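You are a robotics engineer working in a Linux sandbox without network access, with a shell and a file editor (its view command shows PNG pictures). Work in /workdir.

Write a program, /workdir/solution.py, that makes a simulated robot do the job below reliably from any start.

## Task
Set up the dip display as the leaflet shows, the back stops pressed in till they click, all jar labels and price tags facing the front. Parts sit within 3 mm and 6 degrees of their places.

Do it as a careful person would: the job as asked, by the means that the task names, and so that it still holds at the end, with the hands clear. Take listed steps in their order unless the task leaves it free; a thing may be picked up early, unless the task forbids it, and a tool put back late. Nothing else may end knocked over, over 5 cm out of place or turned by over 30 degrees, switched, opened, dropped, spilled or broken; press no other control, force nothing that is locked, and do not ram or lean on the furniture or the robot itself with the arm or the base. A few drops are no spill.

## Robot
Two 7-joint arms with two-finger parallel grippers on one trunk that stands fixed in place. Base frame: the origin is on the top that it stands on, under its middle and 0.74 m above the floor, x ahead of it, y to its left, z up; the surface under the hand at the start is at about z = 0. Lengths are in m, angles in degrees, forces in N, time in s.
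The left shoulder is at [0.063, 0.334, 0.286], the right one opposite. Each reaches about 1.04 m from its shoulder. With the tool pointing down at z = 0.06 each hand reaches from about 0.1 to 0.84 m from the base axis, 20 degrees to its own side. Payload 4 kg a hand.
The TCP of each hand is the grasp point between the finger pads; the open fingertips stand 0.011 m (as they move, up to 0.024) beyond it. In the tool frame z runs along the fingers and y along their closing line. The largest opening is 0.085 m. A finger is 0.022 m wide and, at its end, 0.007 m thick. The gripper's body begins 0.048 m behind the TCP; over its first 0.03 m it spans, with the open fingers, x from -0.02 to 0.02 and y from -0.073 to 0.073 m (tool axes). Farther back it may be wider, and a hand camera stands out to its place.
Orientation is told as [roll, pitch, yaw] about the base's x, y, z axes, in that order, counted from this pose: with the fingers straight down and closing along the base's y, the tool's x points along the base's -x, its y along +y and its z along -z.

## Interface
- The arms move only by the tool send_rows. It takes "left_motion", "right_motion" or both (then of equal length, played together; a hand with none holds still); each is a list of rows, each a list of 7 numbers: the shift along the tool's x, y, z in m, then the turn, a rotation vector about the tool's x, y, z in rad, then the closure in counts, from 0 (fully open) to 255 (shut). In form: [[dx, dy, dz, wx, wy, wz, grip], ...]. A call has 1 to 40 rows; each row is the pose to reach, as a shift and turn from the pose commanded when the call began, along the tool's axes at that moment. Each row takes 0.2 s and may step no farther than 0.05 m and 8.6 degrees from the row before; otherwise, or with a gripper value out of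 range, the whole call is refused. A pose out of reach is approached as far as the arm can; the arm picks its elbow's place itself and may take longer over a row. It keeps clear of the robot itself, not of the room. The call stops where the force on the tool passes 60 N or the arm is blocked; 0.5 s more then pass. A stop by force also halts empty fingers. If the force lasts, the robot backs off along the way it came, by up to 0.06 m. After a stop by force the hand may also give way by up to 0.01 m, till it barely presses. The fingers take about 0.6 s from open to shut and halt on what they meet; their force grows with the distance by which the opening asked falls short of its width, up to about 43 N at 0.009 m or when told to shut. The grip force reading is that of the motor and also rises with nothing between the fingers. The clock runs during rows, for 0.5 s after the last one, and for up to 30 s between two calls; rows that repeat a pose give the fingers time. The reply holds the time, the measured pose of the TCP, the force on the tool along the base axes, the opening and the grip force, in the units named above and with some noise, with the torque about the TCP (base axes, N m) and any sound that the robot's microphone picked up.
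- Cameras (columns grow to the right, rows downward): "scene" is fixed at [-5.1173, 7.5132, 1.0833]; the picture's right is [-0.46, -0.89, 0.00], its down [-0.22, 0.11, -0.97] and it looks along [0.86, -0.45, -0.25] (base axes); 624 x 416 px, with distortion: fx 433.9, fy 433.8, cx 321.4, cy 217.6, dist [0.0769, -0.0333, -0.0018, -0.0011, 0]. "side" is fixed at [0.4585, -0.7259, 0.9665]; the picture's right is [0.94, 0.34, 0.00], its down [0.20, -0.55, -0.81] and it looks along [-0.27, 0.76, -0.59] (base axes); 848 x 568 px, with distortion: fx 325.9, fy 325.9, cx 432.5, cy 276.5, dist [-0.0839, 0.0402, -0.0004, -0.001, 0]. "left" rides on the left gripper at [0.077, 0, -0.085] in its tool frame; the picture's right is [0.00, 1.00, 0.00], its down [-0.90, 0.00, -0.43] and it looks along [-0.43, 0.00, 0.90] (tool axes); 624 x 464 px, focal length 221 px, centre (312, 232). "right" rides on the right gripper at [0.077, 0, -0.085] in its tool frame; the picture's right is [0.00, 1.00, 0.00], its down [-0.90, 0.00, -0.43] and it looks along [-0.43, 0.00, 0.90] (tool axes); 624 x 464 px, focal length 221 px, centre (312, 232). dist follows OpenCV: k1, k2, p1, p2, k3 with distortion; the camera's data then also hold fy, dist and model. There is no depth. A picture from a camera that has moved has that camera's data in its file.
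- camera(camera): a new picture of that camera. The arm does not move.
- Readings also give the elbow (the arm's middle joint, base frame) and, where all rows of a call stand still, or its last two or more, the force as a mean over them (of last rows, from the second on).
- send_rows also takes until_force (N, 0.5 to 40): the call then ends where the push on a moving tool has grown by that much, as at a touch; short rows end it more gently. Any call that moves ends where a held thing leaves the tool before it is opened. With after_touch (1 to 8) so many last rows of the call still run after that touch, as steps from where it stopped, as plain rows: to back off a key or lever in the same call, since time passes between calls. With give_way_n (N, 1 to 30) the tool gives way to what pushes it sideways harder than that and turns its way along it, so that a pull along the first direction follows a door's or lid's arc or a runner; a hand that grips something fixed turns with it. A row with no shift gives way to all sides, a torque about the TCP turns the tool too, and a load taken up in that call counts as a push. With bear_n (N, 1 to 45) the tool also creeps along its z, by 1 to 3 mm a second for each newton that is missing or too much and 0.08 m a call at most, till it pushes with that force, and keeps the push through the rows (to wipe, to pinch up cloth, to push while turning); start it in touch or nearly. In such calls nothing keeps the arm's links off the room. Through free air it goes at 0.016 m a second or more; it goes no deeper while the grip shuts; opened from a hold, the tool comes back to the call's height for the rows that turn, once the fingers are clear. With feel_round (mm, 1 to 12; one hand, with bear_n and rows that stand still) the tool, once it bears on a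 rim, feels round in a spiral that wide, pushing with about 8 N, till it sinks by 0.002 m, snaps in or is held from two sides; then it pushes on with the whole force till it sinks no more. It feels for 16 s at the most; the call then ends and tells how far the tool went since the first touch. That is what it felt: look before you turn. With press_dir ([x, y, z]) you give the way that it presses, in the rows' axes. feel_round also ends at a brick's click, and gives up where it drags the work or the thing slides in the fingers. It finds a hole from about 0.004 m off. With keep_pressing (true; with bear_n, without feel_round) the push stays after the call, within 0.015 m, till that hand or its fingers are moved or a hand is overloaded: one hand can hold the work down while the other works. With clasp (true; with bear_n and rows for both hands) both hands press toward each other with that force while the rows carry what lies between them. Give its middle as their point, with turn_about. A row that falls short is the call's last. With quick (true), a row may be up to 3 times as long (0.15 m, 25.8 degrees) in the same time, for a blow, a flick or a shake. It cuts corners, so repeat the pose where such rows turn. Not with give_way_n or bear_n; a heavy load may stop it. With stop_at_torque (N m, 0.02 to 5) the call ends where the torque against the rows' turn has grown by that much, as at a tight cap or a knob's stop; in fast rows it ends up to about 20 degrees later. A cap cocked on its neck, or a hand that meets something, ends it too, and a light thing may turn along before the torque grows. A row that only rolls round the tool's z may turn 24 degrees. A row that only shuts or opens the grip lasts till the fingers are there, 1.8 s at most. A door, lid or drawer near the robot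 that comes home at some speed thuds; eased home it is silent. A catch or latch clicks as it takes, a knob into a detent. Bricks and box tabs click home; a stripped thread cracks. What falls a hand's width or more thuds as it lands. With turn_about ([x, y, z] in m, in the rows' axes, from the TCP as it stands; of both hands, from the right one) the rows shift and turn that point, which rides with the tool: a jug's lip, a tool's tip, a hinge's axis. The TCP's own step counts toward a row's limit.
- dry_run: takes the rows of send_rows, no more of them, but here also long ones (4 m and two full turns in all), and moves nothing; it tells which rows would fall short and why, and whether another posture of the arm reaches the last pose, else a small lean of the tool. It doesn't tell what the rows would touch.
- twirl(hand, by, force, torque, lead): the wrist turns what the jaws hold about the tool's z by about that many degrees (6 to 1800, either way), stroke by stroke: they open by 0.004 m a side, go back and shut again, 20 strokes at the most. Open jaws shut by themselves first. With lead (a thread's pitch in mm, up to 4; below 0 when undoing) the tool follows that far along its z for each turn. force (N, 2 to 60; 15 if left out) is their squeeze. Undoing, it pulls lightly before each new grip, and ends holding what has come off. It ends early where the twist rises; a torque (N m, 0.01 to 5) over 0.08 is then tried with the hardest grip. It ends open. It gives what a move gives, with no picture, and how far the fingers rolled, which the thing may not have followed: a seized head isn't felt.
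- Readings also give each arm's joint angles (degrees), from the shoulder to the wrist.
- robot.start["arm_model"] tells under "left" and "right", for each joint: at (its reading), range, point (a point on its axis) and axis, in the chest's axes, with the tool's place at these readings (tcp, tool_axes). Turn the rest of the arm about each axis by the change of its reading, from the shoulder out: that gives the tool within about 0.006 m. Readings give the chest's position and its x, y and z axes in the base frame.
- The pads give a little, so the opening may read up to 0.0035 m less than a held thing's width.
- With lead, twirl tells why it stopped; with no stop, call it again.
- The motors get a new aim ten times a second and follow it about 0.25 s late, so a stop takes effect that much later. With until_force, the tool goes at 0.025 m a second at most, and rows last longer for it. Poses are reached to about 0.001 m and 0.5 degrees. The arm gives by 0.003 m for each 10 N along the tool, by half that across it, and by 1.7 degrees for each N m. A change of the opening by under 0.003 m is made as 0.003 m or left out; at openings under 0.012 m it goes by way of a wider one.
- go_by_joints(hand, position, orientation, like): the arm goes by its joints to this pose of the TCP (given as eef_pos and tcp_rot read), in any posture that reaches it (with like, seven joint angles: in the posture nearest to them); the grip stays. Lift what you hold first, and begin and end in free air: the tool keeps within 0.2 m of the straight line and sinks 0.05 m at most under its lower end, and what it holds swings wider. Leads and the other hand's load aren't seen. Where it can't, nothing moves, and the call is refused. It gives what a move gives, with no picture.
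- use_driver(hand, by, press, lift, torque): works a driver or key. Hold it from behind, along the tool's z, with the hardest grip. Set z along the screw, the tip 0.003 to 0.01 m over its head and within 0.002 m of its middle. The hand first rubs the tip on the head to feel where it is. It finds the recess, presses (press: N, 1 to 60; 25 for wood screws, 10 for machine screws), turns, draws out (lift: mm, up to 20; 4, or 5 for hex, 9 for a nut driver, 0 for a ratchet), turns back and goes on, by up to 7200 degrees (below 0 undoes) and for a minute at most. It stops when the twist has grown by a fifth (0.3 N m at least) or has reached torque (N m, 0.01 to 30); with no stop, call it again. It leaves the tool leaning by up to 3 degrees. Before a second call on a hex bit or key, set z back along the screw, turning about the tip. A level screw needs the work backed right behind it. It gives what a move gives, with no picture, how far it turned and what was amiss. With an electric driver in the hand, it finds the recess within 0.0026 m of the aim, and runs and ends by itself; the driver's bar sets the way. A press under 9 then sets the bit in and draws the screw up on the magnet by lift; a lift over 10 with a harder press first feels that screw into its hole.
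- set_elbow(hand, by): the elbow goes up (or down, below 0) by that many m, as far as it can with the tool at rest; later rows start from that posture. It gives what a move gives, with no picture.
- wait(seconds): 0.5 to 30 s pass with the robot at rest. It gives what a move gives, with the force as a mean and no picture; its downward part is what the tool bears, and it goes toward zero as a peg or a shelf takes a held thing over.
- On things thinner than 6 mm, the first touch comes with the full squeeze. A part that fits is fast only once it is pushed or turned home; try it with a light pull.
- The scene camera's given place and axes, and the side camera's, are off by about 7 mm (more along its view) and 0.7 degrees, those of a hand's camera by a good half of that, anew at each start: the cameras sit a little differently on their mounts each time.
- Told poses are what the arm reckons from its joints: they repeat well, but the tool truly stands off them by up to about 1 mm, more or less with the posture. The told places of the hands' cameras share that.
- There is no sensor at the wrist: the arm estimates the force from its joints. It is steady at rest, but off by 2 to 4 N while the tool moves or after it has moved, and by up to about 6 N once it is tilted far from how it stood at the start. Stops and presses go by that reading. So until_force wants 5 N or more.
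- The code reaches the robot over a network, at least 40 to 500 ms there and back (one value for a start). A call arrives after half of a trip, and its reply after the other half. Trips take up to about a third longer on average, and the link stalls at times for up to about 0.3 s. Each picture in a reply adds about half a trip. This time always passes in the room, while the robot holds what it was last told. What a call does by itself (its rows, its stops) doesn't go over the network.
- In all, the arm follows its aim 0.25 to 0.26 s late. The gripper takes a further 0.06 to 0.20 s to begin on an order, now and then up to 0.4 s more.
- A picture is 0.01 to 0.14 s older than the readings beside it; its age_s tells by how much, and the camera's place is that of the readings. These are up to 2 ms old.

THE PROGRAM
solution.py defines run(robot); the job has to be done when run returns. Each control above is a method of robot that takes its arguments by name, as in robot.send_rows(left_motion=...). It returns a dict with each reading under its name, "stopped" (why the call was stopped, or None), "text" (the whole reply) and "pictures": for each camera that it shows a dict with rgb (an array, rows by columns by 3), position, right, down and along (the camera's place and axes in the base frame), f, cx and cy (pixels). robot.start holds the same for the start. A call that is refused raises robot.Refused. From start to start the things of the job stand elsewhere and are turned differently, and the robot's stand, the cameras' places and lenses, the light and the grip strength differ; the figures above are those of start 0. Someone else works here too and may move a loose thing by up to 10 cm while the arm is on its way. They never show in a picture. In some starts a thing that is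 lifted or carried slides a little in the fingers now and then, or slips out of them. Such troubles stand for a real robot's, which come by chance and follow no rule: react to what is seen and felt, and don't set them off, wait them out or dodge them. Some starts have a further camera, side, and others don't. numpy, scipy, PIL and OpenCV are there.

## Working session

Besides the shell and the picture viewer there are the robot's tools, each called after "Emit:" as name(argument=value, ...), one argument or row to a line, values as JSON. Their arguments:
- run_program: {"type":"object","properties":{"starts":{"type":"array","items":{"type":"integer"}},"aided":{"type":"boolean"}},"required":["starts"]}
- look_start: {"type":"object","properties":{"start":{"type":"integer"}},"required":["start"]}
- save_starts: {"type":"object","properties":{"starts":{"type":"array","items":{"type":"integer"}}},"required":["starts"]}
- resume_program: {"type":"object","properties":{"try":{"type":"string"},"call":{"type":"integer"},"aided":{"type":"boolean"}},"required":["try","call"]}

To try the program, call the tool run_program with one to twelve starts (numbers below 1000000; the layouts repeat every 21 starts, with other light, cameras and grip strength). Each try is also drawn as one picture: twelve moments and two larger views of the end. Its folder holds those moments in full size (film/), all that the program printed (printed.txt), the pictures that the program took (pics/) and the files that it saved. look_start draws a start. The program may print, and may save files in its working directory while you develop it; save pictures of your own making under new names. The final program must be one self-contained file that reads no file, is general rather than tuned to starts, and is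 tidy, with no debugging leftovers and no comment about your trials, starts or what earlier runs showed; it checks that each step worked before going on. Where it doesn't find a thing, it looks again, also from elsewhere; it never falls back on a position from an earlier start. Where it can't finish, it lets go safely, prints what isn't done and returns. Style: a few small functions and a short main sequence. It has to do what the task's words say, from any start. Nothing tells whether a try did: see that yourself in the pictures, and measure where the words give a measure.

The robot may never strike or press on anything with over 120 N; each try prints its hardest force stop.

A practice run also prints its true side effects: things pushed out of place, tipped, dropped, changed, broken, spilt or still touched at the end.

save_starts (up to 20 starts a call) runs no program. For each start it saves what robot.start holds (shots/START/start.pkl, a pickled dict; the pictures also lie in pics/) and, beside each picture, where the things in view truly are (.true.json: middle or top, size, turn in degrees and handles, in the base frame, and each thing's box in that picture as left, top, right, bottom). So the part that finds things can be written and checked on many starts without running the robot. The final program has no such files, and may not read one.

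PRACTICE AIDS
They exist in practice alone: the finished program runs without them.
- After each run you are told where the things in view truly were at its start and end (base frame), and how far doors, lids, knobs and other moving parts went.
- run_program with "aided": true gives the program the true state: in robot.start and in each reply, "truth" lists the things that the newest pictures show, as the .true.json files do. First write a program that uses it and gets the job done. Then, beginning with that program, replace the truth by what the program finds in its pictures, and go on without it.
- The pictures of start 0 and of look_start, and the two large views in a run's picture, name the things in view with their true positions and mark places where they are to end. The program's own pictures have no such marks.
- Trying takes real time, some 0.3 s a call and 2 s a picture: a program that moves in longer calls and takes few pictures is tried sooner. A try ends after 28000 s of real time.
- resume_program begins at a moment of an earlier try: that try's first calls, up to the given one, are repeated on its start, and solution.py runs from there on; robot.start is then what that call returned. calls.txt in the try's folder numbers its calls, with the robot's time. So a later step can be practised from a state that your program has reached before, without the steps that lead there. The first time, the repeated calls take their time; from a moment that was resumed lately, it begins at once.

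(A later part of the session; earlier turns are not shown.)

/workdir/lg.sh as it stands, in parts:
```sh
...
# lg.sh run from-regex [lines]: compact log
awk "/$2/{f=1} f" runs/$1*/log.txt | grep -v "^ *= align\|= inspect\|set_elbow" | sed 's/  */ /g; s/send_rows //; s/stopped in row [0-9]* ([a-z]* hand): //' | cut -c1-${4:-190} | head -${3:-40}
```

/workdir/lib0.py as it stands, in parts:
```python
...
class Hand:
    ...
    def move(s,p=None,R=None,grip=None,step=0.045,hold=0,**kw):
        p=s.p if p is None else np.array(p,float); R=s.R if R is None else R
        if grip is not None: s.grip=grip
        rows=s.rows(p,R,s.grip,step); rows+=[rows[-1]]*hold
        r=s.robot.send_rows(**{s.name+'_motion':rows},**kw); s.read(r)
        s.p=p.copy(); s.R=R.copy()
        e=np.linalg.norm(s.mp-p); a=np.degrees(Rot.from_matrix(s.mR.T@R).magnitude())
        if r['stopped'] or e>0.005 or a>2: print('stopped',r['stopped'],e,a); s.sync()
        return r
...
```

Emit:
run_program(
  starts=[129,142,154,106,115,117,120,123,109,137],
  aided=true,
)

```text
start 129: the program ran to its end; ended at 1061 s after 755 calls; force stops 0; side effects: none; picture: runs/029_start129/film.png
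truly, at the start (base frame, m): lane divider middle [0.187, 0.523, 0.034], turned -91.0 degrees; lane divider middle [0.186, 0.487, 0.034], turned -91.0 degrees; lane divider middle [0.186, 0.451, 0.034], turned -91.0 degrees; lane divider middle [0.185, 0.415, 0.034], turned -91.0 degrees; front fence middle [0.188, 0.559, 0.023], turned -1.0 degrees; red price tag middle [0.14, -0.054, 0.026], turned -83.0 degrees; red bean curd jar middle [0.335, -0.095, 0.037], turned -130.0 degrees; red bean curd jar middle [0.492, -0.192, 0.037], turned -49.0 degrees; yellow price tag middle [0.149, -0.128, 0.026], turned -83.0 degrees; yellow sesame dip jar middle [0.339, -0.229, 0.037], turned -32.0 degrees; yellow sesame dip jar middle [0.42, -0.01, 0.037], turned -105.0 degrees; green price tag middle [0.158, -0.203, 0.026], turned -83.0 degrees; green chive dip jar middle [0.326, -0.008, 0.037], turned -33.0 degrees; green chive dip jar middle [0.42, -0.095, 0.037], turned -130.0 degrees; offer flag middle [0.229, -0.246, 0.083], turned 7.0 degrees; back stop middle [0.205, -0.046, 0.037], turned -83.0 degrees
truly, at the end (base frame, m): lane divider middle [0.29, 0.302, 0.034], turned -90.0 degrees; lane divider middle [0.29, 0.234, 0.034], turned -90.0 degrees; lane divider middle [0.29, 0.166, 0.034], turned -90.0 degrees; lane divider middle [0.29, 0.098, 0.034], turned -90.0 degrees; front fence middle [0.203, 0.2, 0.023], turned -90.0 degrees; red price tag middle [0.176, 0.268, 0.026], turned -90.0 degrees; red bean curd jar middle [0.291, 0.267, 0.057], turned -92.0 degrees; red bean curd jar middle [0.234, 0.268, 0.057], turned -89.0 degrees; yellow price tag middle [0.176, 0.2, 0.026], turned -90.0 degrees; yellow sesame dip jar middle [0.235, 0.199, 0.057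], turned -92.0 degrees; yellow sesame dip jar middle [0.291, 0.2, 0.057], turned -91.0 degrees; green price tag middle [0.176, 0.132, 0.026], turned -90.0 degrees; green chive dip jar middle [0.292, 0.131, 0.057], turned -91.0 degrees; green chive dip jar middle [0.235, 0.132, 0.057], turned -91.0 degrees; offer flag middle [0.37, 0.2, 0.084], turned -90.0 degrees; back stop middle [0.337, 0.268, 0.039], turned -90.0 degrees
END t=1061 cpu=67 calls=755

start 142: the program ran to its end; ended at 1129 s after 807 calls; force stops 0; side effects: none; picture: runs/029_start142/film.png
truly, at the start (base frame, m): lane divider middle [0.239, 0.54, 0.034], turned -86.0 degrees; lane divider middle [0.242, 0.504, 0.034], turned -86.0 degrees; lane divider middle [0.245, 0.468, 0.034], turned -86.0 degrees; lane divider middle [0.248, 0.432, 0.034], turned -86.0 degrees; front fence middle [0.236, 0.576, 0.023], turned 4.0 degrees; red bean curd jar middle [0.285, -0.045, 0.037], turned -130.0 degrees; red bean curd jar middle [0.39, -0.146, 0.037], turned 3.0 degrees; yellow sesame dip jar middle [0.305, -0.16, 0.037], turned -53.0 degrees; yellow sesame dip jar middle [0.397, 0.1, 0.037], turned -100.0 degrees; green chive dip jar middle [0.263, 0.049, 0.037], turned -33.0 degrees; green chive dip jar middle [0.38, -0.048, 0.037], turned -95.0 degrees; offer flag middle [0.146, -0.142, 0.083], turned -8.0 degrees; back stop middle [0.176, 0.057, 0.037], turned -98.0 degrees; back stop middle [0.165, -0.017, 0.037], turned -98.0 degrees; back stop middle [0.154, -0.092, 0.037], turned -98.0 degrees; fence holder middle [0.242, 0.504, 0.01], turned -86.0 degrees
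truly, at the end (base frame, m): lane divider middle [0.24, 0.352, 0.034], turned -90.0 degrees; lane divider middle [0.24, 0.284, 0.034], turned -90.0 degrees; lane divider middle [0.24, 0.216, 0.034], turned -90.0 degrees; lane divider middle [0.24, 0.148, 0.034], turned -90.0 degrees; front fence middle [0.153, 0.25, 0.023], turned -90.0 degrees; red price tag middle [0.126, 0.318, 0.026], turned -90.0 degrees; red bean curd jar middle [0.241, 0.318, 0.057], turned -89.0 degrees; red bean curd jar middle [0.185, 0.319, 0.057], turned -89.0 degrees; yellow price tag middle [0.126, 0.25, 0.026], turned -90.0 degrees; yellow sesame dip jar middle [0.185, 0.25, 0.057], turned -90.0 degrees; yellow sesame dip jar middle [0.243, 0.25, 0.057], turned -90.0 degrees; green price tag middle [0.126, 0.182, 0.026], turned -90.0 degrees; green chive dip jar middle [0.242, 0.182, 0.057], turned -91.0 degrees; green chive dip jar middle [0.185, 0.182, 0.057], turned -91.0 degrees; offer flag middle [0.32, 0.25, 0.084], turned -90.0 degrees; back stop middle [0.287, 0.25, 0.039], turned -90.0 degrees
the hand cannot lower the red tag
no hand can bring the red tag to its place
END t=1129 cpu=91 calls=807

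start 154: the program ran to its end; ended at 1350 s after 534 calls; force stops 2, the hardest at 60 N; side effects: none; picture: runs/029_start154/film.png
truly, at the start (base frame, m): lane divider middle [0.186, 0.193, 0.034], turned -90.0 degrees; lane divider middle [0.186, 0.157, 0.034], turned -90.0 degrees; lane divider middle [0.186, 0.121, 0.034], turned -90.0 degrees; lane divider middle [0.186, 0.085, 0.034], turned -90.0 degrees; front fence middle [0.186, 0.229, 0.023], turned 0.0 degrees; red price tag middle [0.185, -0.346, 0.026], turned -94.0 degrees; red bean curd jar middle [0.335, -0.395, 0.037], turned -130.0 degrees; red bean curd jar middle [0.501, -0.439, 0.037], turned -10.0 degrees; yellow price tag middle [0.179, -0.421, 0.026], turned -94.0 degrees; yellow sesame dip jar middle [0.345, -0.492, 0.037], turned -63.0 degrees; yellow sesame dip jar middle [0.445, -0.303, 0.037], turned -115.0 degrees; green price tag middle [0.174, -0.496, 0.026], turned -94.0 degrees; green chive dip jar middle [0.337, -0.3, 0.037], turned -25.0 degrees; green chive dip jar middle [0.42, -0.395, 0.037], turned -130.0 degrees; offer flag middle [0.236, -0.551, 0.083], turned -4.0 degrees; back stop middle [0.249, -0.351, 0.037], turned -94.0 degrees
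truly, at the end (base frame, m): lane divider middle [0.186, 0.193, 0.034], turned -90.0 degrees; lane divider middle [0.292, 0.383, 0.002], turned 57.0 degrees; lane divider middle [0.29, -0.134, 0.034], turned -90.0 degrees; lane divider middle [0.29, -0.202, 0.034], turned -90.0 degrees; front fence middle [0.186, 0.229, 0.023], turned 0.0 degrees; red price tag middle [0.185, -0.346, 0.026], turned -94.0 degrees; red bean curd jar middle [0.335, -0.395, 0.037], turned -130.0 degrees; red bean curd jar middle [0.501, -0.439, 0.037], turned -10.0 degrees; yellow price tag middle [0.179, -0.421, 0.026], turned -94.0 degrees; yellow sesame dip jar middle [0.345, -0.492, 0.037], turned -63.0 degrees; yellow sesame dip jar middle [0.445, -0.303, 0.037], turned -115.0 degrees; green price tag middle [0.174, -0.496, 0.026], turned -94.0 degrees; green chive dip jar middle [0.337, -0.3, 0.037], turned -25.0 degrees; green chive dip jar middle [0.42, -0.395, 0.037], turned -130.0 degrees; offer flag middle [0.236, -0.551, 0.083], turned -4.0 degrees; back stop middle [0.249, -0.351, 0.037], turned -94.0 degrees
the divider has slipped out of the fingers
the fingers missed the divider
the fingers missed the divider
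the divider is not where it was
the fingers missed the divider
the fingers missed the divider
the divider is not where it was
the fingers missed the divider
the fingers missed the divider
the divider has slipped out of the fingers
the fingers missed the divider
the fingers missed the divider
the divider is not where it was
the divider has slipped out of the fingers
the divider is not where it should be
the fingers missed the divider
the right hand finds no way
Stopped: too many mishaps. Not done: divider, divider, stop, stop, stop, fence, red jar, yellow jar, green jar, red jar, yellow ja

start 106: the program ran to its end; ended at 632 s after 375 calls; force stops 0; side effects: none; picture: runs/029_start106/film.png
truly, at the start (base frame, m): lane divider middle [0.192, 0.061, 0.034], turned -63.0 degrees; lane divider middle [0.208, 0.029, 0.034], turned -63.0 degrees; lane divider middle [0.225, -0.003, 0.034], turned -63.0 degrees; lane divider middle [0.242, -0.035, 0.034], turned -63.0 degrees; front fence middle [0.175, 0.093, 0.023], turned 27.0 degrees; red price tag middle [0.068, -0.484, 0.026], turned -83.0 degrees; red bean curd jar middle [0.285, -0.545, 0.037], turned -130.0 degrees; red bean curd jar middle [0.437, -0.655, 0.037], turned -21.0 degrees; yellow price tag middle [0.078, -0.559, 0.026], turned -83.0 degrees; yellow sesame dip jar middle [0.268, -0.642, 0.037], turned -74.0 degrees; yellow sesame dip jar middle [0.389, -0.426, 0.037], turned -88.0 degrees; green price tag middle [0.088, -0.633, 0.026], turned -83.0 degrees; green chive dip jar middle [0.258, -0.45, 0.037], turned -31.0 degrees; green chive dip jar middle [0.44, -0.558, 0.037], turned -126.0 degrees; offer flag middle [0.159, -0.675, 0.083], turned 7.0 degrees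; back stop middle [0.133, -0.476, 0.037], turned -83.0 degrees
truly, at the end (base frame, m): lane divider middle [0.408, 0.1, 0.002], turned 109.0 degrees; lane divider middle [0.24, -0.216, 0.034], turned -90.0 degrees; lane divider middle [0.24, -0.284, 0.034], turned -90.0 degrees; lane divider middle [0.24, -0.352, 0.034], turned -90.0 degrees; front fence middle [0.173, 0.092, 0.023], turned 27.0 degrees; red price tag middle [0.068, -0.484, 0.026], turned -83.0 degrees; red bean curd jar middle [0.285, -0.545, 0.037], turned -130.0 degrees; red bean curd jar middle [0.437, -0.655, 0.037], turned -21.0 degrees; yellow price tag middle [0.078, -0.559, 0.026], turned -83.0 degrees; yellow sesame dip jar middle [0.268, -0.642, 0.037], turned -74.0 degrees; yellow sesame dip jar middle [0.389, -0.426, 0.037], turned -88.0 degrees; green price tag middle [0.088, -0.633, 0.026], turned -83.0 degrees; green chive dip jar middle [0.258, -0.45, 0.037], turned -31.0 degrees; green chive dip jar middle [0.44, -0.558, 0.037], turned -126.0 degrees; offer flag middle [0.159, -0.675, 0.083], turned 7.0 degrees; back stop middle [0.133, -0.476, 0.037], turned -83.0 degrees
the divider does not go in
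Stopped: cannot find the divider. Not done: divider, stop, stop, stop, fence, red jar, yellow jar, green jar, red jar, yellow jar, green jar, red tag, yellow tag, green tag, flag
END t=632 cpu=63 calls=375

start 115: the program ran to its end; ended at 828 s after 547 calls; force stops 0; side effects: none; picture: runs/029_start115/film.png
truly, at the start (base frame, m): lane divider middle [0.23, 0.053, 0.034], turned -70.0 degrees; lane divider middle [0.242, 0.019, 0.034], turned -70.0 degrees; lane divider middle [0.254, -0.015, 0.034], turned -70.0 degrees; lane divider middle [0.267, -0.048, 0.034], turned -70.0 degrees; front fence middle [0.217, 0.087, 0.023], turned 20.0 degrees; red price tag middle [0.124, -0.491, 0.026], turned -118.0 degrees; red bean curd jar middle [0.285, -0.545, 0.037], turned -130.0 degrees; red bean curd jar middle [0.389, -0.648, 0.037], turned -31.0 degrees; yellow price tag middle [0.088, -0.558, 0.026], turned -118.0 degrees; yellow sesame dip jar middle [0.27, -0.632, 0.037], turned -93.0 degrees; yellow sesame dip jar middle [0.413, -0.366, 0.037], turned -75.0 degrees; green price tag middle [0.053, -0.624, 0.026], turned -118.0 degrees; green chive dip jar middle [0.295, -0.456, 0.037], turned -46.0 degrees; green chive dip jar middle [0.384, -0.494, 0.037], turned -152.0 degrees; offer flag middle [0.087, -0.7, 0.083], turned -28.0 degrees; back stop middle [0.181, -0.522, 0.037], turned -118.0 degrees
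truly, at the end (base frame, m): lane divider middle [0.24, -0.148, 0.034], turned -90.0 degrees; lane divider middle [0.24, -0.216, 0.034], turned -90.0 degrees; lane divider middle [0.24, -0.284, 0.034], turned -90.0 degrees; lane divider middle [0.24, -0.352, 0.034], turned -90.0 degrees; front fence middle [0.153, -0.251, 0.023], turned -90.0 degrees; red price tag middle [0.124, -0.491, 0.026], turned -118.0 degrees; red bean curd jar middle [0.242, -0.182, 0.057], turned -89.0 degrees; red bean curd jar middle [0.389, -0.648, 0.037], turned -31.0 degrees; yellow price tag middle [0.088, -0.558, 0.026], turned -118.0 degrees; yellow sesame dip jar middle [0.27, -0.636, 0.037], turned -91.0 degrees; yellow sesame dip jar middle [0.242, -0.251, 0.057], turned -93.0 degrees; green price tag middle [0.053, -0.624, 0.026], turned -118.0 degrees; green chive dip jar middle [0.242, -0.318, 0.057], turned -90.0 degrees; green chive dip jar middle [0.185, -0.319, 0.057], turned -92.0 degrees; offer flag middle [0.087, -0.7, 0.083], turned -28.0 degrees; back stop middle [0.287, -0.25, 0.039], turned -90.0 degrees
the yellow jar has slipped out of the fingers
Stopped: the right hand did not get through. Not done: red jar, yellow jar, red tag, yellow tag, green tag, flag
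END t=828 cpu=50 calls=547

start 117: the program ran to its end; ended at 1945 s after 1128 calls; force stops 0; side effects: none; picture: runs/029_start117/film.png
truly, at the start (base frame, m): lane divider middle [0.207, 0.131, 0.034], turned -66.0 degrees; lane divider middle [0.222, 0.098, 0.034], turned -66.0 degrees; lane divider middle [0.237, 0.065, 0.034], turned -66.0 degrees; lane divider middle [0.251, 0.032, 0.034], turned -66.0 degrees; front fence middle [0.193, 0.164, 0.023], turned 24.0 degrees; red price tag middle [0.16, -0.464, 0.026], turned -84.0 degrees; red bean curd jar middle [0.335, -0.495, 0.037], turned -130.0 degrees; red bean curd jar middle [0.443, -0.611, 0.037], turned -45.0 degrees; yellow price tag middle [0.168, -0.539, 0.026], turned -84.0 degrees; yellow sesame dip jar middle [0.339, -0.628, 0.037], turned -76.0 degrees; yellow sesame dip jar middle [0.439, -0.377, 0.037], turned -98.0 degrees; green price tag middle [0.176, -0.613, 0.026], turned -84.0 degrees; green chive dip jar middle [0.335, -0.41, 0.037], turned -35.0 degrees; green chive dip jar middle [0.427, -0.483, 0.037], turned -158.0 degrees; offer flag middle [0.247, -0.657, 0.083], turned 6.0 degrees; back stop middle [0.225, -0.457, 0.037], turned -84.0 degrees
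truly, at the end (base frame, m): lane divider middle [0.29, -0.098, 0.034], turned -90.0 degrees; lane divider middle [0.29, -0.166, 0.034], turned -90.0 degrees; lane divider middle [0.29, -0.234, 0.034], turned -90.0 degrees; lane divider middle [0.29, -0.302, 0.034], turned -90.0 degrees; front fence middle [0.203, -0.2, 0.023], turned -90.0 degrees; red price tag middle [0.176, -0.132, 0.026], turned -90.0 degrees; red bean curd jar middle [0.292, -0.132, 0.057], turned -88.0 degrees; red bean curd jar middle [0.235, -0.131, 0.057], turned -89.0 degrees; yellow price tag middle [0.176, -0.2, 0.026], turned -90.0 degrees; yellow sesame dip jar middle [0.234, -0.2, 0.057], turned -89.0 degrees; yellow sesame dip jar middle [0.29, -0.2, 0.057], turned -90.0 degrees; green price tag middle [0.176, -0.268, 0.026], turned -90.0 degrees; green chive dip jar middle [0.235, -0.269, 0.057], turned -91.0 degrees; green chive dip jar middle [0.292, -0.268, 0.057], turned -90.0 degrees; offer flag middle [0.247, -0.656, 0.083], turned 6.0 degrees; back stop middle [0.337, -0.2, 0.039], turned -89.0 degrees
the green jar has slipped out of the fingers
the yellow jar is 2 mm out of place
the yellow tag is not where it should be
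the yellow tag is not where it was
the yellow tag is not where it was
the yellow tag is not where it was
the yellow tag is not where it was
no hand can bring the yellow tag to its place
no hand can bring the yellow tag to its place
no hand can bring the yellow tag to its place
no hand can bring the yellow tag to its place
no hand can bring the yellow tag to its place
Stopped: too many mishaps. Not done: yellow tag, flag
END t=1945 cpu=623 calls=1128

start 120: the program ran to its end; ended at 1291 s after 836 calls; force stops 0; side effects: none; picture: runs/029_start120/film.png
truly, at the start (base frame, m): lane divider middle [0.193, 0.103, 0.034], turned -96.0 degrees; lane divider middle [0.189, 0.067, 0.034], turned -96.0 degrees; lane divider middle [0.185, 0.032, 0.034], turned -96.0 degrees; lane divider middle [0.181, -0.004, 0.034], turned -96.0 degrees; front fence middle [0.197, 0.139, 0.023], turned -6.0 degrees; red price tag middle [0.135, -0.458, 0.026], turned -78.0 degrees; red bean curd jar middle [0.335, -0.495, 0.037], turned -130.0 degrees; red bean curd jar middle [0.504, -0.508, 0.037], turned -8.0 degrees; yellow price tag middle [0.15, -0.532, 0.026], turned -78.0 degrees; yellow sesame dip jar middle [0.323, -0.618, 0.037], turned -87.0 degrees; yellow sesame dip jar middle [0.423, -0.384, 0.037], turned -96.0 degrees; green price tag middle [0.165, -0.605, 0.026], turned -78.0 degrees; green chive dip jar middle [0.335, -0.408, 0.037], turned -32.0 degrees; green chive dip jar middle [0.42, -0.495, 0.037], turned -130.0 degrees; offer flag middle [0.239, -0.642, 0.083], turned 12.0 degrees; back stop middle [0.199, -0.445, 0.037], turned -78.0 degrees
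truly, at the end (base frame, m): lane divider middle [0.29, -0.098, 0.034], turned -90.0 degrees; lane divider middle [0.29, -0.166, 0.034], turned -90.0 degrees; lane divider middle [0.29, -0.234, 0.034], turned -90.0 degrees; lane divider middle [0.29, -0.302, 0.034], turned -90.0 degrees; front fence middle [0.203, -0.2, 0.023], turned -90.0 degrees; red price tag middle [0.176, -0.132, 0.026], turned -90.0 degrees; red bean curd jar middle [0.291, -0.132, 0.057], turned -90.0 degrees; red bean curd jar middle [0.235, -0.132, 0.057], turned -88.0 degrees; yellow price tag middle [0.176, -0.2, 0.026], turned -90.0 degrees; yellow sesame dip jar middle [0.235, -0.2, 0.057], turned -90.0 degrees; yellow sesame dip jar middle [0.291, -0.2, 0.057], turned -89.0 degrees; green price tag middle [0.176, -0.268, 0.026], turned -91.0 degrees; green chive dip jar middle [0.292, -0.268, 0.057], turned -91.0 degrees; green chive dip jar middle [0.235, -0.268, 0.057], turned -89.0 degrees; offer flag middle [0.37, -0.2, 0.084], turned -90.0 degrees; back stop middle [0.337, -0.2, 0.039], turned -90.0 degrees
the label of the red jar is turned by 4 degrees
END t=1290 cpu=81 calls=836

start 123: the program ran to its end; ended at 1584 s after 953 calls; force stops 0; side effects: none; picture: runs/029_start123/film.png
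truly, at the start (base frame, m): lane divider middle [0.184, 0.032, 0.034], turned -90.0 degrees; lane divider middle [0.184, -0.004, 0.034], turned -90.0 degrees; lane divider middle [0.184, -0.04, 0.034], turned -90.0 degrees; lane divider middle [0.184, -0.076, 0.034], turned -90.0 degrees; front fence middle [0.184, 0.068, 0.023], turned 0.0 degrees; red price tag middle [0.062, -0.476, 0.026], turned -91.0 degrees; red bean curd jar middle [0.285, -0.545, 0.037], turned -130.0 degrees; red bean curd jar middle [0.42, -0.661, 0.037], turned -32.0 degrees; yellow price tag middle [0.061, -0.551, 0.026], turned -91.0 degrees; yellow sesame dip jar middle [0.293, -0.658, 0.037], turned -66.0 degrees; yellow sesame dip jar middle [0.371, -0.442, 0.037], turned -91.0 degrees; green price tag middle [0.06, -0.626, 0.026], turned -91.0 degrees; green chive dip jar middle [0.29, -0.453, 0.037], turned -37.0 degrees; green chive dip jar middle [0.403, -0.56, 0.037], turned -142.0 degrees; offer flag middle [0.125, -0.678, 0.083], turned -1.0 degrees; back stop middle [0.127, -0.477, 0.037], turned -91.0 degrees
truly, at the end (base frame, m): lane divider middle [0.24, -0.148, 0.034], turned -90.0 degrees; lane divider middle [0.24, -0.216, 0.034], turned -90.0 degrees; lane divider middle [0.24, -0.284, 0.034], turned -90.0 degrees; lane divider middle [0.24, -0.352, 0.034], turned -90.0 degrees; front fence middle [0.153, -0.25, 0.023], turned -90.0 degrees; red price tag middle [0.126, -0.182, 0.026], turned -90.0 degrees; red bean curd jar middle [0.243, -0.183, 0.057], turned -92.0 degrees; red bean curd jar middle [0.186, -0.182, 0.057], turned -89.0 degrees; yellow price tag middle [0.126, -0.25, 0.026], turned -90.0 degrees; yellow sesame dip jar middle [0.185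, -0.251, 0.057], turned -90.0 degrees; yellow sesame dip jar middle [0.242, -0.251, 0.057], turned -91.0 degrees; green price tag middle [0.126, -0.318, 0.026], turned -90.0 degrees; green chive dip jar middle [0.242, -0.319, 0.057], turned -91.0 degrees; green chive dip jar middle [0.185, -0.318, 0.057], turned -92.0 degrees; offer flag middle [0.32, -0.25, 0.084], turned -90.0 degrees; back stop middle [0.287, -0.25, 0.039], turned -90.0 degrees
the red jar has been moved
END t=1584 cpu=114 calls=953

start 109: the program ran to its end; ended at 1296 s after 789 calls; force stops 0; side effects: none; picture: runs/029_start109/film.png
truly, at the start (base frame, m): lane divider middle [0.281, 0.505, 0.034], turned -65.0 degrees; lane divider middle [0.296, 0.472, 0.034], turned -65.0 degrees; lane divider middle [0.311, 0.439, 0.034], turned -65.0 degrees; lane divider middle [0.326, 0.407, 0.034], turned -65.0 degrees; front fence middle [0.266, 0.538, 0.023], turned 25.0 degrees; red price tag middle [0.089, -0.004, 0.026], turned -91.0 degrees; red bean curd jar middle [0.25, -0.03, 0.037], turned -116.0 degrees; red bean curd jar middle [0.422, -0.221, 0.037], turned -61.0 degrees; yellow price tag middle [0.087, -0.079, 0.026], turned -91.0 degrees; yellow sesame dip jar middle [0.343, -0.166, 0.037], turned -91.0 degrees; yellow sesame dip jar middle [0.457, 0.065, 0.037], turned 110.0 degrees; green price tag middle [0.086, -0.154, 0.026], turned -91.0 degrees; green chive dip jar middle [0.335, -0.01, 0.037], turned -35.0 degrees; green chive dip jar middle [0.43, -0.096, 0.037], turned -145.0 degrees; offer flag middle [0.15, -0.206, 0.083], turned -1.0 degrees; back stop middle [0.154, -0.005, 0.037], turned -91.0 degrees
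truly, at the end (base frame, m): lane divider middle [0.29, 0.302, 0.034], turned -90.0 degrees; lane divider middle [0.29, 0.166, 0.034], turned -90.0 degrees; lane divider middle [0.29, 0.098, 0.034], turned -90.0 degrees; lane divider middle [0.29, 0.234, 0.034], turned -90.0 degrees; front fence middle [0.203, 0.2, 0.023], turned -90.0 degrees; red price tag middle [0.176, 0.268, 0.026], turned -90.0 degrees; red bean curd jar middle [0.293, 0.268, 0.057], turned -92.0 degrees; red bean curd jar middle [0.235, 0.268, 0.057], turned -90.0 degrees; yellow price tag middle [0.176, 0.2, 0.026], turned -90.0 degrees; yellow sesame dip jar middle [0.235, 0.2, 0.057], turned -90.0 degrees; yellow sesame dip jar middle [0.291, 0.2, 0.057], turned -87.0 degrees; green price tag middle [0.176, 0.132, 0.026], turned -90.0 degrees; green chive dip jar middle [0.291, 0.131, 0.057], turned -88.0 degrees; green chive dip jar middle [0.235, 0.132, 0.057], turned -91.0 degrees; offer flag middle [0.37, 0.2, 0.084], turned -90.0 degrees; back stop middle [0.337, 0.268, 0.039], turned -90.0 degrees
the green jar has been moved
END t=1296 cpu=75 calls=789

start 137: the program ran to its end; ended at 1266 s after 833 calls; force stops 0; side effects: none; picture: runs/029_start137/film.png
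truly, at the start (base frame, m): lane divider middle [0.314, 0.507, 0.034], turned -92.0 degrees; lane divider middle [0.312, 0.471, 0.034], turned -92.0 degrees; lane divider middle [0.311, 0.435, 0.034], turned -92.0 degrees; lane divider middle [0.31, 0.399, 0.034], turned -92.0 degrees; front fence middle [0.315, 0.543, 0.023], turned -2.0 degrees; red bean curd jar middle [0.292, -0.099, 0.037], turned -108.0 degrees; red bean curd jar middle [0.507, -0.136, 0.037], turned -41.0 degrees; yellow sesame dip jar middle [0.397, -0.198, 0.037], turned -87.0 degrees; yellow sesame dip jar middle [0.44, 0.031, 0.037], turned -90.0 degrees; green chive dip jar middle [0.301, 0.005, 0.037], turned -43.0 degrees; green chive dip jar middle [0.411, -0.078, 0.037], turned -142.0 degrees; offer flag middle [0.184, -0.213, 0.083], turned 2.0 degrees; back stop middle [0.178, -0.012, 0.037], turned -88.0 degrees; back stop middle [0.18, -0.087, 0.037], turned -88.0 degrees; back stop middle [0.182, -0.162, 0.037], turned -88.0 degrees; shelf fittings carton middle [0.655, 0.64, 0.065], turned -88.0 degrees
truly, at the end (base frame, m): lane divider middle [0.29, 0.302, 0.034], turned -90.0 degrees; lane divider middle [0.29, 0.234, 0.034], turned -90.0 degrees; lane divider middle [0.29, 0.166, 0.034], turned -90.0 degrees; lane divider middle [0.29, 0.098, 0.034], turned -90.0 degrees; front fence middle [0.203, 0.2, 0.023], turned -90.0 degrees; red price tag middle [0.176, 0.268, 0.026], turned -90.0 degrees; red bean curd jar middle [0.293, 0.267, 0.057], turned -87.0 degrees; red bean curd jar middle [0.235, 0.267, 0.057], turned -89.0 degrees; yellow price tag middle [0.176, 0.2, 0.026], turned -90.0 degrees; yellow sesame dip jar middle [0.235, 0.201, 0.057], turned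 -89.0 degrees; yellow sesame dip jar middle [0.292, 0.199, 0.057], turned -91.0 degrees; green price tag middle [0.176, 0.132, 0.026], turned -90.0 degrees; green chive dip jar middle [0.291, 0.132, 0.057], turned -92.0 degrees; green chive dip jar middle [0.234, 0.132, 0.057], turned -89.0 degrees; offer flag middle [0.373, 0.2, 0.084], turned -90.0 degrees; back stop middle [0.337, 0.268, 0.039], turned -90.0 degrees
the fingers missed the red jar
the red jar has been moved
the red jar has been moved
END t=1266 cpu=82 calls=833
```

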